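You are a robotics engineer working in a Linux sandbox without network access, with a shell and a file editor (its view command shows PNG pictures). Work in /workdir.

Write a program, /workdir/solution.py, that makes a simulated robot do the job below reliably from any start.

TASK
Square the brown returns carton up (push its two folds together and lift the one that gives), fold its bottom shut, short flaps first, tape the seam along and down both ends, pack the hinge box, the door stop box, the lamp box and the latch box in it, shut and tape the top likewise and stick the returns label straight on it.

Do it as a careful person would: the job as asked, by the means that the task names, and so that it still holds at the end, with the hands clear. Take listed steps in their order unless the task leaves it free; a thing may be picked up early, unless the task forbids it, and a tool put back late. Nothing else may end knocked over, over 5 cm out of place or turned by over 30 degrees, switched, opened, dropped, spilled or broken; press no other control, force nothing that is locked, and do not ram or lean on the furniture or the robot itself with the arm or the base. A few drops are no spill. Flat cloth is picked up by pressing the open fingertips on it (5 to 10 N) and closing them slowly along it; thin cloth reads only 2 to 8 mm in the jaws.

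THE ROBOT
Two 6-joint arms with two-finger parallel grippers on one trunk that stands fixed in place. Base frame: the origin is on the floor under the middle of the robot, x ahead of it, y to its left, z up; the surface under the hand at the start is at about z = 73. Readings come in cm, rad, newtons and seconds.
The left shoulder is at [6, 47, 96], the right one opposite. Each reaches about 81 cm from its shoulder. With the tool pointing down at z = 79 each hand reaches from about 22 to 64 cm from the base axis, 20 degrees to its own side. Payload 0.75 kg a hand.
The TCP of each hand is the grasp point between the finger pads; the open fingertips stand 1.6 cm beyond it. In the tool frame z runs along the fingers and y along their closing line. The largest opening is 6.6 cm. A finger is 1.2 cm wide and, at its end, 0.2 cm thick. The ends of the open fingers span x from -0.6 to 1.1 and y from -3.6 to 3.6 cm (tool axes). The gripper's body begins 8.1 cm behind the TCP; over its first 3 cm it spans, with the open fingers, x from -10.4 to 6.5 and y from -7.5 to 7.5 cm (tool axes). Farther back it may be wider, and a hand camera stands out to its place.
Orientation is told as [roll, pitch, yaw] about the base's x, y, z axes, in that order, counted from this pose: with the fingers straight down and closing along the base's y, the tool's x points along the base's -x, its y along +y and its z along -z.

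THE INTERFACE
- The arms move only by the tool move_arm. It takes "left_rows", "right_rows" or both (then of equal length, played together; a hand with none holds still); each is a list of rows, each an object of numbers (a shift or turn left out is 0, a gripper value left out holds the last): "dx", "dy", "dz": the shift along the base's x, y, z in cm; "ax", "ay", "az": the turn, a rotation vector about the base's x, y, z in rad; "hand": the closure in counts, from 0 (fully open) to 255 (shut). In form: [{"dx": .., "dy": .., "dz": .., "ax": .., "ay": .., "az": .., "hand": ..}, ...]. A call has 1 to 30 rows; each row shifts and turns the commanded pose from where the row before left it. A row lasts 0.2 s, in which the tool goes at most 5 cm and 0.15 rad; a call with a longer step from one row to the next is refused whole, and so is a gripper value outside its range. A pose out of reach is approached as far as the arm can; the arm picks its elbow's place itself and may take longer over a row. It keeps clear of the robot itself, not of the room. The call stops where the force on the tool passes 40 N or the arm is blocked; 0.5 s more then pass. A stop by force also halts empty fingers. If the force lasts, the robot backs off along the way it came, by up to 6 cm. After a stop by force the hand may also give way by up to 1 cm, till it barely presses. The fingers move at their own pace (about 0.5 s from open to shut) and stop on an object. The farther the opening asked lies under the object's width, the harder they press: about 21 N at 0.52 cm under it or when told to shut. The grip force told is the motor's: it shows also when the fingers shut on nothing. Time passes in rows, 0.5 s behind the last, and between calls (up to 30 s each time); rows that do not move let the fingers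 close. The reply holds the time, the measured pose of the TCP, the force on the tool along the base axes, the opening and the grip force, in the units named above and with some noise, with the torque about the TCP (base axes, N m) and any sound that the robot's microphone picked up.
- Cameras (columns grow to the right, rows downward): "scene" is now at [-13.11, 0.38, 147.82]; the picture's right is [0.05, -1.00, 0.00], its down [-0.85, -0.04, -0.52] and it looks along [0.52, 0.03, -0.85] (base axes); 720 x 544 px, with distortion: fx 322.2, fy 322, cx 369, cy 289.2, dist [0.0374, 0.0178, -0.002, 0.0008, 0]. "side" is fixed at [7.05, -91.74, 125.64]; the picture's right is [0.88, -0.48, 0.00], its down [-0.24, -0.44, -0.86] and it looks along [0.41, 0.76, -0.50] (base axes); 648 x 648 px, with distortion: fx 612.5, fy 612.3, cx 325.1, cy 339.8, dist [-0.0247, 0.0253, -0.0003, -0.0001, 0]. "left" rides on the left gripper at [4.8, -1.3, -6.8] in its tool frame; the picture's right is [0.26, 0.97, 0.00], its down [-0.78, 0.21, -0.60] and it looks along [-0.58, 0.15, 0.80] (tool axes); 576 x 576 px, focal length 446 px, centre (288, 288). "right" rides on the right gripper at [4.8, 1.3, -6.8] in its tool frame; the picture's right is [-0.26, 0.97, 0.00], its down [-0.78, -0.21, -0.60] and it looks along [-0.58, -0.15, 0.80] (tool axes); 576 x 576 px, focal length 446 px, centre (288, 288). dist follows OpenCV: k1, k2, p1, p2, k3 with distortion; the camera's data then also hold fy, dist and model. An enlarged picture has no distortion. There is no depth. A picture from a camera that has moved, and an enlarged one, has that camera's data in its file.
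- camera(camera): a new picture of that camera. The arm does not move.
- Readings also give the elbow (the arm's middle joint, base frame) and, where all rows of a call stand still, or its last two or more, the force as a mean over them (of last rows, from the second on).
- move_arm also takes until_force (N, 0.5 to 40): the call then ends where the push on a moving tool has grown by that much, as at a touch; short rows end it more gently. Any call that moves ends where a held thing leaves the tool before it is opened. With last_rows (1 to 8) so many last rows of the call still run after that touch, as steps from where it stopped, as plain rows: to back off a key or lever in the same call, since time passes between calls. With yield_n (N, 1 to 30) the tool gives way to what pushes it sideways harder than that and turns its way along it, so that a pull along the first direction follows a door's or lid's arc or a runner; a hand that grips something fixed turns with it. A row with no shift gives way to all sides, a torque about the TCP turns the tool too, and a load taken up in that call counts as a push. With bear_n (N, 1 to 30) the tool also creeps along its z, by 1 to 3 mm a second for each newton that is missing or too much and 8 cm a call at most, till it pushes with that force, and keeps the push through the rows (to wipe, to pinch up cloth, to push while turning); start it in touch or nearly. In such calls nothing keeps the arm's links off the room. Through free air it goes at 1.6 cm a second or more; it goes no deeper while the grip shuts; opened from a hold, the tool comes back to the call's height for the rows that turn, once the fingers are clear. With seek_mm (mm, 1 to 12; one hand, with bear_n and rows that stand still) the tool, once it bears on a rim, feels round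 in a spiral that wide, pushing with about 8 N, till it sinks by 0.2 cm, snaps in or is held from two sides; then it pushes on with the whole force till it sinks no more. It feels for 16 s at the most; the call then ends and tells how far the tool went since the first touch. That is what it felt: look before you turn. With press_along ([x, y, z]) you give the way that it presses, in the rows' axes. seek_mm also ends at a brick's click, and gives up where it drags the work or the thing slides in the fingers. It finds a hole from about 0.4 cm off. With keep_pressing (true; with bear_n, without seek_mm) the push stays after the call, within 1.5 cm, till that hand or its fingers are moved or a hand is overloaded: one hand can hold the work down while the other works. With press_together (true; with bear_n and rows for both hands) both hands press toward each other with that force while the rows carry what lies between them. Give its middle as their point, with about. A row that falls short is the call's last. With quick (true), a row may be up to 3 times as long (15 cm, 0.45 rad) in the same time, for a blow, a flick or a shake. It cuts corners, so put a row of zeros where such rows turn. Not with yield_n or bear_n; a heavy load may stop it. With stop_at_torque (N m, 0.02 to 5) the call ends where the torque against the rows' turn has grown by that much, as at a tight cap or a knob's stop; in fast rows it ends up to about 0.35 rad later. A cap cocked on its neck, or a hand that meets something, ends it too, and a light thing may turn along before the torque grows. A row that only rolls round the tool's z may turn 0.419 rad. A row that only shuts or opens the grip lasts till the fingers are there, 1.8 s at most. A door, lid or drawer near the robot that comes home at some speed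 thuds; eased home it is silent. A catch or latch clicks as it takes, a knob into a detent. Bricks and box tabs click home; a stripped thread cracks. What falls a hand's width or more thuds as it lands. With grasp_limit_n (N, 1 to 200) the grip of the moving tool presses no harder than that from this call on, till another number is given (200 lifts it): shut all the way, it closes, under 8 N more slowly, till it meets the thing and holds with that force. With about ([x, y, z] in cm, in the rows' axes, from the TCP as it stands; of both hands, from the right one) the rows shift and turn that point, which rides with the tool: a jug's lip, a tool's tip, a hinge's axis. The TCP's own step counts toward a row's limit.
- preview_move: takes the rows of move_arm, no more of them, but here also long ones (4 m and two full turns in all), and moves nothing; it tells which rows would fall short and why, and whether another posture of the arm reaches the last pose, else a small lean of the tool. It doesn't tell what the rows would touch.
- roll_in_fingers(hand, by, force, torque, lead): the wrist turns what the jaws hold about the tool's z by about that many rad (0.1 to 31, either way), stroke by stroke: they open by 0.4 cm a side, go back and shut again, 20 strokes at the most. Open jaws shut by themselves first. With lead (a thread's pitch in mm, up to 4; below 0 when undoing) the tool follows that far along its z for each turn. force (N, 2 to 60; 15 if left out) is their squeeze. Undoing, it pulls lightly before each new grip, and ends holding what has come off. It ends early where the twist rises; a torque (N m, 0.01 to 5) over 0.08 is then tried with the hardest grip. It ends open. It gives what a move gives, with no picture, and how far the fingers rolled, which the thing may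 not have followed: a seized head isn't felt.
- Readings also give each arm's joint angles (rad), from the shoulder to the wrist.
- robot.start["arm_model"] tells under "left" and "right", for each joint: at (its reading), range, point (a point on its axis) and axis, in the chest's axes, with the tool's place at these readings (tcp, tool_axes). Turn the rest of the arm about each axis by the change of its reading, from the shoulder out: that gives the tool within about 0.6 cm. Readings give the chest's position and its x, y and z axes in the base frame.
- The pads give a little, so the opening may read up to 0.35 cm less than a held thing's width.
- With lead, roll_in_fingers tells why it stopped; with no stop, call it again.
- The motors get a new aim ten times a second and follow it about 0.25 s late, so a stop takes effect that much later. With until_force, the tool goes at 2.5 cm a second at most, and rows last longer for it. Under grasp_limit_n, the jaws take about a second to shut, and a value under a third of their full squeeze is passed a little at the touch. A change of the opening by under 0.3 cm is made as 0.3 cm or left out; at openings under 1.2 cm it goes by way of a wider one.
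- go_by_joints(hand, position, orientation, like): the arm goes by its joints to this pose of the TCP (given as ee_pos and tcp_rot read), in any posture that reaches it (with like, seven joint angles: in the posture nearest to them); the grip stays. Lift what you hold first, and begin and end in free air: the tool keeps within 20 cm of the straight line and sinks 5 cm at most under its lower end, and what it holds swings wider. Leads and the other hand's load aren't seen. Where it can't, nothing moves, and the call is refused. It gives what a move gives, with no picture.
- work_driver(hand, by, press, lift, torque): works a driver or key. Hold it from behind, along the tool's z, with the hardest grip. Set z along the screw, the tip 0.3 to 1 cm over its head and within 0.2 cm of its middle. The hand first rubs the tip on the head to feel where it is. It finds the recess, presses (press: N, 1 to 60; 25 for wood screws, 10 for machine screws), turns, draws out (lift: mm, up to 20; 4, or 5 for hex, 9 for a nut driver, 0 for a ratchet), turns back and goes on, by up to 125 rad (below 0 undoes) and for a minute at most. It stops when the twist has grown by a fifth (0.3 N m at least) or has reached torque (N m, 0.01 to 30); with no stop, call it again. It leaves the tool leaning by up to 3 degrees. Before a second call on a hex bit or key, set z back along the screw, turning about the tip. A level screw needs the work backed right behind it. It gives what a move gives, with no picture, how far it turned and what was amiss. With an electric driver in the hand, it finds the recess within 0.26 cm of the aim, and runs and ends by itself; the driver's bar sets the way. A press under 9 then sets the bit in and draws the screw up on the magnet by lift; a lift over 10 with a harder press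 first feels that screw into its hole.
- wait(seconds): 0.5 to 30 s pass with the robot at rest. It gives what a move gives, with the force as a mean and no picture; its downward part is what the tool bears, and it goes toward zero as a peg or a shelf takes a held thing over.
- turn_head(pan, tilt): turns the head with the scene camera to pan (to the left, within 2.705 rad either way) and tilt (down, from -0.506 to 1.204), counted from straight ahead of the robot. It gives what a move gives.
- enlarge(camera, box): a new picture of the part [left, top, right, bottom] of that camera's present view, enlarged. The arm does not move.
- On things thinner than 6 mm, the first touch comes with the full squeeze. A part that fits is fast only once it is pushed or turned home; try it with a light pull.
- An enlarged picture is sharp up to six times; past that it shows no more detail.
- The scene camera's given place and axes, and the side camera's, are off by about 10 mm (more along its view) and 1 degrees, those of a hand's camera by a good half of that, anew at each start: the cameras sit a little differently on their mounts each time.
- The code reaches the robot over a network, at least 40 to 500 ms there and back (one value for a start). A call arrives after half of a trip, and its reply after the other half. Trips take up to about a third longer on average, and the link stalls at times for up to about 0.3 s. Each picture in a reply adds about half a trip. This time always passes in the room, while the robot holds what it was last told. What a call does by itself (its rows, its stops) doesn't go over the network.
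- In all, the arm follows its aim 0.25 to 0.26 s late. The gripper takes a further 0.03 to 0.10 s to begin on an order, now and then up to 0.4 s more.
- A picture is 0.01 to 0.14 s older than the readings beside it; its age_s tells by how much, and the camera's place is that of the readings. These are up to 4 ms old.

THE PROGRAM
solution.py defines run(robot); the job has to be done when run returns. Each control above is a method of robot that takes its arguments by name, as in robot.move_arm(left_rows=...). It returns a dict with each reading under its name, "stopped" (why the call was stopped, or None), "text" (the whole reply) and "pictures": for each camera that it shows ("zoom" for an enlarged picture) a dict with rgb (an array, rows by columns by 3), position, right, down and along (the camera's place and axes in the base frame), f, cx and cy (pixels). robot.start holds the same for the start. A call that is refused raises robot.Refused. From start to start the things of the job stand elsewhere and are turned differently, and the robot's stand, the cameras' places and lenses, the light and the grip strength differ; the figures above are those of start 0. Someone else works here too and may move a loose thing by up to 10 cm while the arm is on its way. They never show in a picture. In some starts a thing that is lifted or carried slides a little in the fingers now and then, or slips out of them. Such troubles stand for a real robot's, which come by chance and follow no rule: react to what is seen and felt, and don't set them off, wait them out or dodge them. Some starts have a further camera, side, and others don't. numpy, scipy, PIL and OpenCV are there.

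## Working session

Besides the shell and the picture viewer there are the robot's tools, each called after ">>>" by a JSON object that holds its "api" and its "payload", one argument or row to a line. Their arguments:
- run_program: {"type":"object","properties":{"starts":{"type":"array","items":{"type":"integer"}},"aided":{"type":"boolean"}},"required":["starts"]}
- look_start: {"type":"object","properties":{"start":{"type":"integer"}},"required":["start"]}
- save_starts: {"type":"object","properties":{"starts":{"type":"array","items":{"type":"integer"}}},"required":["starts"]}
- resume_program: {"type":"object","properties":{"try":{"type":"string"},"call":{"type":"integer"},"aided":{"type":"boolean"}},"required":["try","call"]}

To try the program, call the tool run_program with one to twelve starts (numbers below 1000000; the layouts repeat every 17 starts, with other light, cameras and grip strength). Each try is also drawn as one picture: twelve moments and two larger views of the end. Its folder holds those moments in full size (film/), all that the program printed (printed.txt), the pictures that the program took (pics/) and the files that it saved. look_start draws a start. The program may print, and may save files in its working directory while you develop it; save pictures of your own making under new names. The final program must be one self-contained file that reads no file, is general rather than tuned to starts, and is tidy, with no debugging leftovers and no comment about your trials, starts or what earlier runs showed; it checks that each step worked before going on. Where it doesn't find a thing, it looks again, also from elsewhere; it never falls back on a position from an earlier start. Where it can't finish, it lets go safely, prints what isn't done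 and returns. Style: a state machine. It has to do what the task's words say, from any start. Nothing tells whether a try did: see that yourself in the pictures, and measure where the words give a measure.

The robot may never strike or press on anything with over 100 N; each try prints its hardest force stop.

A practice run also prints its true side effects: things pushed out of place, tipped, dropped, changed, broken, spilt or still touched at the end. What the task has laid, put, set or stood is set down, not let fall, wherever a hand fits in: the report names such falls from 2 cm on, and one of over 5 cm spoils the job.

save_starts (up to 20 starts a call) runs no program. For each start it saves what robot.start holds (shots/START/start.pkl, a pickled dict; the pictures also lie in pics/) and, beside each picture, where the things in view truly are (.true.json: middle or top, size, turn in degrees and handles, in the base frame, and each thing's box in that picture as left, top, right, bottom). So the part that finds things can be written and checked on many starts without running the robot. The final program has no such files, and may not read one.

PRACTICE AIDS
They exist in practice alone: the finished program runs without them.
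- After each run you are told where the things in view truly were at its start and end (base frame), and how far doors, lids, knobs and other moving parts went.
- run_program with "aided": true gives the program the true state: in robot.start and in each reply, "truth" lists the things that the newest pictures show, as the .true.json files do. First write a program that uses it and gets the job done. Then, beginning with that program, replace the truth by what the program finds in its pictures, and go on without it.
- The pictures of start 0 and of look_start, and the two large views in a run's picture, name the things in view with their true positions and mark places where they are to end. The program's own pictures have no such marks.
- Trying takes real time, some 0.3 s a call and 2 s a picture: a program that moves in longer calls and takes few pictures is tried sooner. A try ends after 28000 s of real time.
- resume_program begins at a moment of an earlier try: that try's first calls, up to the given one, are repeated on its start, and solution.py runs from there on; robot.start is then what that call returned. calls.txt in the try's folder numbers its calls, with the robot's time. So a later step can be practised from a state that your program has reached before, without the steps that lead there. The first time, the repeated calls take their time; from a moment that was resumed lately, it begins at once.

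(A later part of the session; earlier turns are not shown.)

```bash
cd /workdir; ls; wc -l src/*.py; cat dev/cfg.py
```

```text
dev
last.sh
lg.sh
logs.sh
mont.py
pics
rs.sh
runs
shots
sm.sh
solution.py
src
src_087
start0
v
  335 src/a_base.py
  280 src/b_arms.py
  149 src/c_things.py
  626 src/e_job.py
  313 src/f_job.py
   97 src/g_main.py
  142 src/z_dev.py
 1942 total
STOP=None
TRACE=(); FILM={}; CAM='side'; LOOPS=14; RECOVER=True
```

```bash
cd /workdir; cat src/a_base.py
```

```text
"""Set up, pack, tape and label a returns carton with two arms.

Lengths are in cm and forces in N. Joint angles are in rad, all other angles in degrees.
"""
import itertools
from dataclasses import dataclass, field, replace
from typing import NamedTuple

import cv2
import numpy as np
from scipy.optimize import least_squares
from scipy.spatial.transform import Rotation

X, Y, Z = np.eye(3)
LEFT, RIGHT = HANDS = ("left", "right")
BENCH = 73.0
JAW = 6.6


class Trouble(Exception):
    """A step did not go as planned; the state machine looks again and goes on from what it sees."""


# ---------------------------------------------------------------- geometry

def sin(a):
    return np.sin(np.radians(a))


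def cos(a):
    return np.cos(np.radians(a))


def wrap(a, period=360):
    return (a + period / 2) % period - period / 2


def norm(v):
    return np.linalg.norm(v, axis=-1)


def unit(v):
    return np.asarray(v, float) / norm(v)[..., None]


def heading(az):
    return np.stack([cos(az), sin(az), np.zeros_like(az, float)], -1)


def azimuth(v):
    return np.degrees(np.arctan2(v[..., 1], v[..., 0]))


def level(p, z=0.0):
    return np.array([p[0], p[1], z])


def exp(v):
    return Rotation.from_rotvec(v).as_matrix()


def log(R):
    return Rotation.from_matrix(R).as_rotvec()


def turn(axis, angle):
    return exp(np.radians(angle) * np.asarray(axis, float))


def axes(z, y):
    z = unit(z)
    y = unit(y - z * (y @ z))
    return np.stack([np.cross(y, z), y, z], 1)


def tool(az, tilt, roll=0):
    """Tool axes: pointing toward az, tilt off straight down; at roll 0 the jaws close level."""
    return axes(sin(tilt) * heading(az) - cos(tilt) * Z, heading(az + 90)) @ turn(Z, roll)


class Pose(NamedTuple):
    p: np.ndarray
    R: np.ndarray

    def at(self, local):
        return self.p + np.asarray(local, float) @ self.R.T

    def local(self, point):
        return (np.asarray(point, float) - self.p) @ self.R

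    def shifted(self, by):
        return Pose(self.p + by, self.R)

    def back(self, by):
        return self.shifted(-by * self.R[:, 2])

    def turned(self, axis, angle, about):
        R = turn(axis, angle)
        return Pose(about + R @ (self.p - about), R @ self.R)

    def toward(self, other, share):
        return Pose(self.p + share * (other.p - self.p), exp(share * log(other.R @ self.R.T)) @ self.R)

    def __matmul__(self, other):
        return Pose(self.at(other.p), self.R @ other.R)

    def inverse(self):
        return Pose(-self.p @ self.R, self.R.T)


def placing(local, point, R):
    """The pose with axes R whose local point lies at the given one."""
    return Pose(np.asarray(point, float) - R @ np.asarray(local, float), R)


def tip(point, R, side=0, opening=JAW):
    """The pose with the fingertips' middle, or with one fingertip, at a point."""
    return placing((0, side * opening / 2, 1.6), point, R)


# ---------------------------------------------------------------- arm model

SHOULDER = {LEFT: np.array([6, 47, 96.0]), RIGHT: np.array([6, -47, 96.0])}
MIRROR = {LEFT: np.array([-1, 1, 1, -1, 1, -1]), RIGHT: np.ones(6)}
LOWEST = np.array([-3.05, -1.81, 0.3, -3.02, -1.8, -3.02])
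HIGHEST = np.array([3.05, 1.2, 3.05, 3.02, 2.16, 3.02])
STIFFNESS = np.array([85, 270, 200, 55, 75, 22.0])
SAG = np.array([0, 2.7, 1.9, 10, 7.5, 0]) / 1000
FRICTION = np.array([4.3, 5.5, 8.5, 4, 3.2, 6.5]) / 1000
LOAD_FRICTION = np.array([0, 0.9, 0, 0, 0, 0]) / 1000
DOWN = np.diag([-1.0, 1, -1])


def spin(axis, angle):
    i, j = (axis + 1) % 3, (axis + 2) % 3
    R = np.zeros(np.shape(angle) + (3, 3))
    R[..., axis, axis] = 1
    R[..., i, i] = R[..., j, j] = np.cos(angle)
    R[..., j, i] = np.sin(angle)
    R[..., i, j] = -R[..., j, i]
    return R


def links(hand, q):
    """Elbow, wrist and the axes behind each joint, for one posture or many."""
    q = q * MIRROR[hand]
    frames = list(itertools.accumulate((spin(a, q[..., j]) for j, a in enumerate((2, 1, 1, 2, 1, 2))), np.matmul))
    elbow = SHOULDER[hand] + frames[1] @ np.array([6, 0, 30.0])
    return elbow, elbow + 30 * frames[2][..., 2], frames


def forward(hand, q):
    _, wrist, frames = links(hand, q)
    return Pose(wrist + 20 * frames[5][..., 2], frames[5])


def inverse(hand, pose):
    """Both postures for a pose, whatever the joints' ranges; none where it is too far."""
    w = pose.p - 20 * pose.R[:, 2] - SHOULDER[hand]
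    d, upper = norm(w), np.hypot(6, 30)
    if not 2 < d < upper + 29.99:
        return []
    bend = np.arctan2(6, 30)
    q1 = np.arctan2(w[1], w[0])
    q2 = np.arctan2(np.hypot(w[0], w[1]), w[2]) - np.arccos((upper ** 2 + d * d - 900) / (2 * upper * d)) - bend
    q3 = np.pi - np.arccos((upper ** 2 + 900 - d * d) / (60 * upper)) + bend
    M = (spin(2, q1) @ spin(1, q2 + q3)).T @ pose.R
    return [MIRROR[hand] * [q1, q2, q3, np.arctan2(s * M[1, 2], s * M[0, 2]), s * np.arccos(np.clip(M[2, 2], -1, 1)),
                            np.arctan2(s * M[2, 1], -s * M[2, 0])] for s in (1, -1)]


def joint_room(q):
    return np.minimum(q - LOWEST, HIGHEST - q).min(-1)


def reaches(hand, pose):
    return any(joint_room(q) > 0.12 for q in inverse(hand, pose))


def nearest_posture(hand, pose, q):
    """The posture for a pose that the arm comes to from q without a jump."""
    options = [q + wrap(s - q, 2 * np.pi) for s in inverse(hand, pose)]
    return min(options, key=lambda s: abs(s - q).sum(), default=None)


def between(start, poses, step, twist):
    """The straight way through the poses, in short steps."""
    out = []
    for goal in poses:
        n = steps_needed(start, goal, step, twist)
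        out += [start.toward(goal, (i + 1) / n) for i in range(n)]
        start = goal
    return out


def steps_needed(a, b, step, twist):
    return max(1, int(np.ceil(max(norm(b.p - a.p) / step, norm(log(b.R @ a.R.T)) / twist) - 1e-6)))


def follow(hand, q, poses):
    """The postures along the straight way through the poses; None where it leaves the arm's reach."""
    out = [q]
    for pose in between(forward(hand, q), poses, 2, 0.08):
        out.append(nearest_posture(hand, pose, out[-1]))
        if out[-1] is None:
            return None
    return np.array(out)


def raised(hand, pose, by, q=None):
    """A pose lifted straight up, and leant outward as little as the wrist needs (coming from q, if given)."""
    top = pose.shifted(by * Z)
    axis = unit(np.cross(top.p - SHOULDER[hand], Z))
    for lean in (0, 8, 16, 28, 45):
        leant = top.turned(axis, lean, top.p)
        ways = [follow(hand, start, [leant]) for start in (inverse(hand, leant) if q is None else [q])]
        if any(way is not None and joint_room(way[-1]) > 0.05 for way in ways):
            return leant
    return top


def joint_torques(hand, q, point, force):
    elbow, wrist, frames = links(hand, q)
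    origins = np.array([SHOULDER[hand]] * 2 + [elbow] + [wrist] * 3)
    directions = np.array([R[:, a] for R, a in zip(frames, (2, 1, 1, 2, 1, 2))]) * MIRROR[hand][:, None]
    return np.cross(directions, (point - origins) / 100) @ force


def weight_torques(hand, q):
    elbow, wrist, frames = links(hand, q)
    index = np.arange(6)
    return (joint_torques(hand, q, wrist + frames[5] @ [-1.5, 0, 10], -10 * Z)
            + joint_torques(hand, q, (elbow + wrist) / 2, -8 * Z) * (index < 3)
            + joint_torques(hand, q, (elbow + SHOULDER[hand]) / 2, -6 * Z) * (index < 2))


# ---------------------------------------------------------------- keeping clear

class Block(NamedTuple):
    pose: Pose
    half: np.ndarray


def block(centre, size, az=0.0):
    return Block(Pose(np.asarray(centre, float), turn(Z, az)), np.asarray(size, float) / 2)


FURNITURE = [block((60, 0, BENCH - 10), (120, 240, 20)), block((-3, 0, 73.3), (40, 124, 20))]


def hand_balls(hand, opening):
    """Balls (x, y, z, radius) round the gripper in the tool frame."""
    y = opening / 2
    balls = [(x, s * (y + dy), z, r) for s in (1, -1) for x, dy, z, r in (
        (0.1, 0.1, 1.1, 0.6), (0, 0.4, -0.6, 1.1), (0, 0.8, -2.8, 1.7), (0, 1.3, -5.6, 2.3))]
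    balls += [(x, y, -9.4, 1.9) for x in (-1.9, 1.3) for y in (-5.9, -3, 0, 3, 5.9)]
    balls += [(5.2, 1.4 if hand == RIGHT else -1.4, -7.9, 1.7), (-8.8, 0, -12, 3.3), (-5, 0, -12.5, 2.5)]
    balls += [(0, 0, z, 3.8) for z in (-13.5, -17, -21)]
    return np.array(balls)


def arm_balls(hand, q, carried):
    """Centres and radii of the balls round an arm, for one posture or many."""
    elbow, wrist, frames = links(hand, q)
    R = frames[5]
    centres = (wrist + 20 * R[..., 2])[..., None, :] + carried[:, :3] @ np.swapaxes(R, -1, -2)
    share = np.linspace(0, 0.85, 6)[:, None]
    fore = elbow[..., None, :] + share * (wrist - elbow)[..., None, :]
    upper = elbow[..., None, :] + share[1:4] * (SHOULDER[hand] - elbow)[..., None, :]
    return np.concatenate([centres, fore, upper], -2), np.r_[carried[:, 3], [3.6] * 9]


class Space:
    """What one arm has to keep clear of."""

    def __init__(self, hand, carried, blocks, other=None):
        self.hand, self.carried, self.other = hand, carried, other
        self.origins = np.array([b.pose.p for b in blocks])
        self.axes = np.array([b.pose.R for b in blocks])
        self.halves = np.array([b.half for b in blocks])

    def gaps(self, q):
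        """The balls' centres, and the gap from each ball to each obstacle."""
        centres, radii = arm_balls(self.hand, q, self.carried)
        out = abs(np.einsum("...bi,bij->...bj", centres[..., None, :] - self.origins, self.axes)) - self.halves
        gaps = norm(np.maximum(out, 0)) + np.minimum(out.max(-1), 0)
        if self.other is not None:
            apart = (norm(centres[..., None, :] - self.other[0]) - self.other[1]).min(-1)
            gaps = np.concatenate([gaps, apart[..., None]], -1)
        return centres, gaps - radii[:, None]

    def room(self, q):
        """The least gap, but for that between the fingers and the bench."""
        gaps = self.gaps(q)[1]
        gaps[..., :8, 0] = np.inf
        return gaps.min()

    def path(self, start, goal, rng, margin=2.5):
        """Postures to pass on straight joint moves from start to goal, or None."""
        ends = [self.gaps(start), self.gaps(goal)]

        def free(a, b):
            q = np.linspace(a, b, int(abs(b - a) @ [30, 30, 25, 10, 12, 8]) + 3)
            for part in (q[::5], q):
                centres, gaps = self.gaps(part)
                need = np.minimum(*(g + 0.2 * norm(centres - c)[..., None] - 0.6 for c, g in ends))
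                if (gaps < np.minimum(need, margin)).any():
                    return False
            return True

        def length(*way):
            return sum(norm((b - a) * [3, 3, 2, 1, 1, 0.7]) for a, b in zip(way, way[1:]))

        if free(start, goal):
            return [goal]
        firsts, lasts = [], []
        lifted = [nearest_posture(self.hand, raised(self.hand, forward(self.hand, q), by, q), q)
                  for q in (start, goal) for by in (6, 12, 18)]
        for spread in (0.12, 0.25, 0.45, 0.8):
            vias = start + rng.uniform(-0.1, 1.1, (120, 1)) * (goal - start)
            vias += spread * (rng.normal(size=vias.shape) * [0.7, 0.5, 0.7, 1, 1, 1] - [0, 0.5, 0, 0, 0, 0])
            vias = np.array([q for q in lifted if q is not None and spread < 0.2] + list(vias))
            if start[4] * goal[4] > 0:
                vias = vias[vias[:, 4] * np.sign(goal[4]) > min(0.35, abs(start[4]), abs(goal[4]))]
            for via in sorted(vias[joint_room(vias) > 0.1], key=lambda v: length(start, v, goal)):
                first, last = free(start, via), free(via, goal)
                if first and last:
                    return [via, goal]
                firsts += [via] * first
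                lasts += [via] * last
            pairs = sorted(itertools.product(firsts, lasts), key=lambda ab: length(start, *ab, goal))
            for a, b in pairs[:150]:
                if free(a, b):
                    return [a, b, goal]
        return None
```

```bash
cd /workdir; cat src/b_arms.py
```

```text
# ---------------------------------------------------------------- the arms

class Refusal(Trouble):
    """The robot has refused a call, and nothing has moved."""


class Push(NamedTuple):
    """A pose at which the hand also pushes with a force, at the TCP or at another point."""
    pose: Pose
    force: np.ndarray = np.zeros(3)
    point: np.ndarray = None


class Arms:
    """Moves the soft arms, making up for their sag and friction, and keeps their readings."""

    def __init__(self, robot):
        self.robot, self.reply = robot, robot.start
        self.rng = np.random.default_rng(0)
        self.aim = {h: self.pose(h) for h in HANDS}
        self.goal = {h: Push(self.pose(h)) for h in HANDS}
        self.drift = {h: np.zeros(6) for h in HANDS}
        self.bias = {h: np.zeros(3) for h in HANDS}
        self.load = {h: np.zeros((0, 4)) for h in HANDS}
        self.weight = {h: (np.zeros(3), 0.0) for h in HANDS}
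        self.sounds = ""

    def pose(self, hand):
        R = Rotation.from_euler("xyz", self.reply[hand + "_tcp_rot"]).as_matrix() @ DOWN
        return Pose(np.array(self.reply[hand + "_ee_pos"], float), R)

    def posture(self, hand):
        return np.delete(np.array(self.reply[hand + "_joint angles"], float), 2)

    def opening(self, hand):
        return self.reply[hand + "_gripper_width"]

    def force(self, hand):
        return np.array(self.reply[hand + "_force"], float)

    def carry(self, hand, balls=(), middle=np.zeros(3), weight=0.0):
        """Notes the balls round what a hand holds, and its weight."""
        self.load[hand], self.weight[hand] = np.reshape(balls, (-1, 4)), (middle, weight)

    def carried(self, hand, opening=None):
        return np.vstack([hand_balls(hand, self.opening(hand) if opening is None else opening), self.load[hand]])

    def balls(self, hand):
        return arm_balls(hand, self.posture(hand), self.carried(hand))

    def swept(self, hand, poses):
        """The balls that an arm passes through on its way from where it is through the poses."""
        way = follow(hand, self.posture(hand), poses)
        if way is None:
            raise Trouble(f"the {hand} arm can't follow its way")
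        centres, radii = arm_balls(hand, way[::4], self.carried(hand))
        return centres.reshape(-1, 3), np.tile(radii, len(centres))

    def room(self, hand, poses, blocks, opening=JAW, other=None):
        """How well a hand can go through the poses: its least gap, or less where a joint comes near its end."""
        space = Space(hand, self.carried(hand, opening), FURNITURE + list(blocks), other)
        ways = [follow(hand, q, poses[1:]) for q in inverse(hand, poses[0])]
        return max((min(space.room(way), 12 * joint_room(way).min()) for way in ways if way is not None), default=-99)

    def leeway(self, hand, poses):
        """How far the joints stay from their ends on the way through the poses."""
        ways = [follow(hand, q, poses[1:]) for q in inverse(hand, poses[0])]
        return max((joint_room(way).min() for way in ways if way is not None), default=-1)

    def call(self, name, **arguments):
        try:
            self.reply = getattr(self.robot, name)(**arguments)
        except self.robot.Refused as refusal:
            raise Refusal(f"{name} was refused: {refusal}")
        self.sounds += " ".join(line for line in self.reply["text"].splitlines() if line.startswith("heard"))
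        return self.reply["stopped"] or ("out of reach" if "out of reach" in self.reply["text"] else None)

    def heard(self):
        """The sounds since this was last asked."""
        sounds, self.sounds = self.sounds, ""
        return sounds

    def take_stock(self, hand):
        """Starts afresh from where the hand stands, after a move that the robot ended or steered."""
        self.aim[hand], self.goal[hand] = self.pose(hand), Push(self.pose(hand))
        self.bias[hand] = np.zeros(3)

    def commanded(self, hand, q, drift, push):
        """The posture to command so that the arm stands at q, having moved that way, and pushes."""
        weight = weight_torques(hand, q)
        middle, load = self.weight[hand]
        torques = (joint_torques(hand, q, push.pose.p if push.point is None else push.point, push.force)
                   + joint_torques(hand, q, push.pose.at(middle), load * Z))
        return q - SAG * weight + drift * (FRICTION + LOAD_FRICTION * abs(weight)) + torques / STIFFNESS

    def commands(self, hand, pushes):
        q = nearest_posture(hand, self.goal[hand].pose, self.posture(hand))
        q, drift, out = self.posture(hand) if q is None else q, self.drift[hand], []
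        for push in pushes:
            last, q = q, nearest_posture(hand, push.pose, q)
            if q is None or joint_room(q) < -0.03 and abs(q[4]) > 0.35:
                raise Trouble(f"the {hand} arm can't reach {push.pose.p.round()}")
            drift = np.clip(drift + (q - last) / 0.003, -1, 1)
            command = self.commanded(hand, q, drift, push)
            command[2] = max(command[2], 0.3)
            out.append(forward(hand, command).shifted(self.bias[hand]))
        return out, drift

    def move(self, left=None, right=None, step=2.0, twist=0.09, grip=None, rest=0, **options):
        """Moves the hands in step along straight ways through poses or pushes; tells why it ended early."""
        ways = {h: [w] if isinstance(w, tuple) else list(w) for h, w in zip(HANDS, (left, right)) if w is not None}
        count = max(map(len, ways.values()))
        last, fine = {h: self.goal[h] for h in ways}, {h: [] for h in ways}
        for i in range(count):
            goals = {h: w[min(i, len(w) - 1)] for h, w in ways.items()}
            goals = {h: g if isinstance(g, Push) else Push(g) for h, g in goals.items()}
            n = max(max(steps_needed(last[h].pose, g.pose, step, twist), int(norm(g.force - last[h].force) / 4))
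                    for h, g in goals.items())
            for h, g in goals.items():
                for share in np.arange(1, n + 1) / n:
                    pose = last[h].pose.toward(g.pose, share)
                    point = None if g.point is None else pose.at(g.pose.local(g.point))
                    fine[h].append(Push(pose, last[h].force + share * (g.force - last[h].force), point))
            last = goals
        planned = {h: self.commands(h, fine[h] + fine[h][-1:] * rest) for h in ways}
        for h in ways:
            self.goal[h], self.drift[h] = last[h], planned[h][1]
        return self.send({h: planned[h][0] for h in ways}, grip or {}, options)

    def send(self, aims, grip, options):
        rows = {h: [] for h in aims}
        for i in range(len(next(iter(aims.values())))):
            n = max(steps_needed(self.aim[h], aims[h][i], 4.5, 0.14) for h in aims)
            for h in aims:
                old, self.aim[h] = self.aim[h], aims[h][i]
                values = np.r_[self.aim[h].p - old.p, log(self.aim[h].R @ old.R.T)] / n
                rows[h] += [row(values, grip.get(h))] * n
        for i in range(0, len(rows[h]), 30):
            stop = self.call("move_arm", **{h + "_rows": r[i:i + 30] for h, r in rows.items()}, **options)
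            if stop or "bear_n" in options:
                for h in aims:
                    self.take_stock(h)
            if stop:
                return stop
        return None

    def glide(self, left=None, right=None, **options):
        """Like move, for ways on which nothing should stop the hands."""
        stop = self.move(left, right, **options)
        if stop:
            raise Trouble(f"a move ended early: {stop}")

    def error(self, hand):
        """How far the TCP, or the point that pushes, still has to go."""
        pose, _, point = self.goal[hand]
        local = np.zeros(3) if point is None else pose.local(point)
        return pose.at(local) - self.pose(hand).at(local)

    def steer(self, hand, across):
        """Makes up, from the next move on, for what the hand is off in one direction."""
        self.bias[hand] = self.bias[hand] + 0.7 * np.clip(self.error(hand) @ across, -0.8, 0.8) * across

    def settle(self, *hands, tolerance=0.25, tries=2, limit=2.0, free=None):
        """Corrects what is left between the hands and their goals, except along the free direction."""
        for _ in range(tries):
            off = {h: self.error(h) if free is None else self.error(h) - free * (self.error(h) @ free) for h in hands}
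            off = {h: e for h, e in off.items() if norm(e) > tolerance}
            if not off:
                break
            for h, e in off.items():
                bias = self.bias[h] + e
                self.bias[h] = bias * min(1, limit / norm(bias))
            self.glide(**{h: self.goal[h] for h in off})

    def reach(self, left=None, right=None, tolerance=0.25, **options):
        self.glide(left, right, **options)
        self.settle(*(h for h, way in zip(HANDS, (left, right)) if way is not None), tolerance=tolerance)

    def press(self, hand, pose, force, point=None, within=2.0):
        """Pushes on from a pose till the hand bears with the force; gives the pose at which it does."""
        way, gone = unit(force), 0.0
        for _ in range(8):
            self.glide(**{hand: Push(pose.shifted(gone * way), force, None if point is None else point + gone * way)}, step=0.5)
            ahead = -self.error(hand) @ way
            gone += ahead
            if abs(ahead) < 0.12:
                return pose.shifted(gone * way)
            if gone > within:
                break
        raise Trouble(f"the {hand} hand finds nothing to press on")

    def track(self, hand, pushes, tolerance=0.5, tries=2, limit=2.5):
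        """Goes through pushes one by one, and pushes harder or less where the hand stays off them."""
        for push in pushes:
            self.glide(**{hand: push}, step=1.5)
            self.settle(hand, tolerance=tolerance, tries=tries, limit=limit)

    def rise(self, hand, by):
        self.glide(**{hand: raised(hand, self.pose(hand), by, self.posture(hand))})

    def grip(self, hand, opening, limit=200):
        """Sets the jaws to an opening, or shuts them with a force up to the limit; gives the opening reached."""
        self.call("move_arm", **{hand + "_rows": [{"hand": closure(opening)}]}, grasp_limit_n=limit)
        return self.opening(hand)

    def wait(self, seconds=0.5):
        self.call("wait", seconds=seconds)

    def best_posture(self, hand, poses, gently=False):
        """The posture at the first pose from which the rest are followed best, and its worth."""
        best = None, -np.inf
        for q in inverse(hand, poses[0]):
            way = follow(hand, q, poses[1:])
            if way is not None and joint_room(way).min() > 0:
                jump = abs(np.diff(way, axis=0)).max(initial=0)
                worth = min(joint_room(way).min(), 0.4) - 0.3 * max(jump - 0.3, 0)
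                best = max(best, (q, worth - (0.06 if gently else 0.02) * abs(q - self.posture(hand)).sum()), key=lambda b: b[1])
        return best

    def travel(self, hand, poses, blocks, gently=False):
        """Takes a hand round the blocks to the first pose, in a posture that suits the later ones."""
        poses = [poses] if isinstance(poses, Pose) else poses
        goal = self.best_posture(hand, poses, gently)[0]
        if goal is None:
            raise Trouble(f"the {hand} arm has no posture for {poses[0].p.round()}")
        space = Space(hand, self.carried(hand), FURNITURE + list(blocks), self.balls(LEFT if hand == RIGHT else RIGHT))
        self.bias[hand] = np.zeros(3)
        for margin in (2.5, 1.2, 4):
            path = space.path(self.posture(hand), goal, self.rng, margin)
            try:
                if path is not None:
                    return self.pass_through(hand, path, gently)
            except Refusal:
                continue
        raise Trouble(f"the {hand} arm has no free way to {poses[0].p.round()}")

    def pass_through(self, hand, path, gently):
        for start, end in zip([self.posture(hand)] + path, path):
            way = np.linspace(start, end, int(abs(end - start).max() / 0.1) + 2)
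            if gently and abs(way[:, 4]).min() > 0.2:
                self.glide(**{hand: [forward(hand, q) for q in way[1:]]}, step=4, twist=0.12)
                continue
            for q in np.linspace(start, end, int(abs(end - start).max() / (0.6 if gently else 1.3)) + 2)[1:]:
                self.swing(hand, q)

    def swing(self, hand, q):
        drift, goal = np.clip((q - self.posture(hand)) / 0.02, -1, 1), Push(forward(hand, q))
        command = np.clip(self.commanded(hand, q, drift, goal), LOWEST, HIGHEST)
        aim = forward(hand, command)
        stop = self.call("go_by_joints", hand=hand, position=aim.p.tolist(), like=np.insert(command, 2, 0).tolist(),
                         orientation=Rotation.from_matrix(aim.R @ DOWN).as_euler("xyz").tolist())
        self.aim[hand], self.goal[hand], self.drift[hand] = aim, goal, drift
        if stop:
            self.take_stock(hand)
            raise Trouble(f"the {hand} arm was stopped on its way: {stop}")

    def middle(self):
        return (self.pose(LEFT).p + self.pose(RIGHT).p) / 2

    def carry_between(self, frames, force):
        """Both hands press toward each other while the point between them moves as the frames do."""
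        rows = [row(np.r_[b.p - a.p, log(b.R @ a.R.T)]) for a, b in zip(frames, frames[1:])]
        for i in range(0, len(rows), 30):
            stop = self.call("move_arm", left_rows=rows[i:i + 30], right_rows=rows[i:i + 30], bear_n=force,
                             press_together=True, about=(self.middle() - self.pose(RIGHT).p).tolist())
            for hand in HANDS:
                self.take_stock(hand)
            if stop:
                raise Trouble(f"the carry ended early: {stop}")


def closure(opening):
    return int(np.clip(255 * (1 - opening / JAW), 0, 255))


def row(values, opening=None):
    out = dict(zip(("dx", "dy", "dz", "ax", "ay", "az"), map(float, values)))
    return out if opening is None else {**out, "hand": closure(opening)}
```

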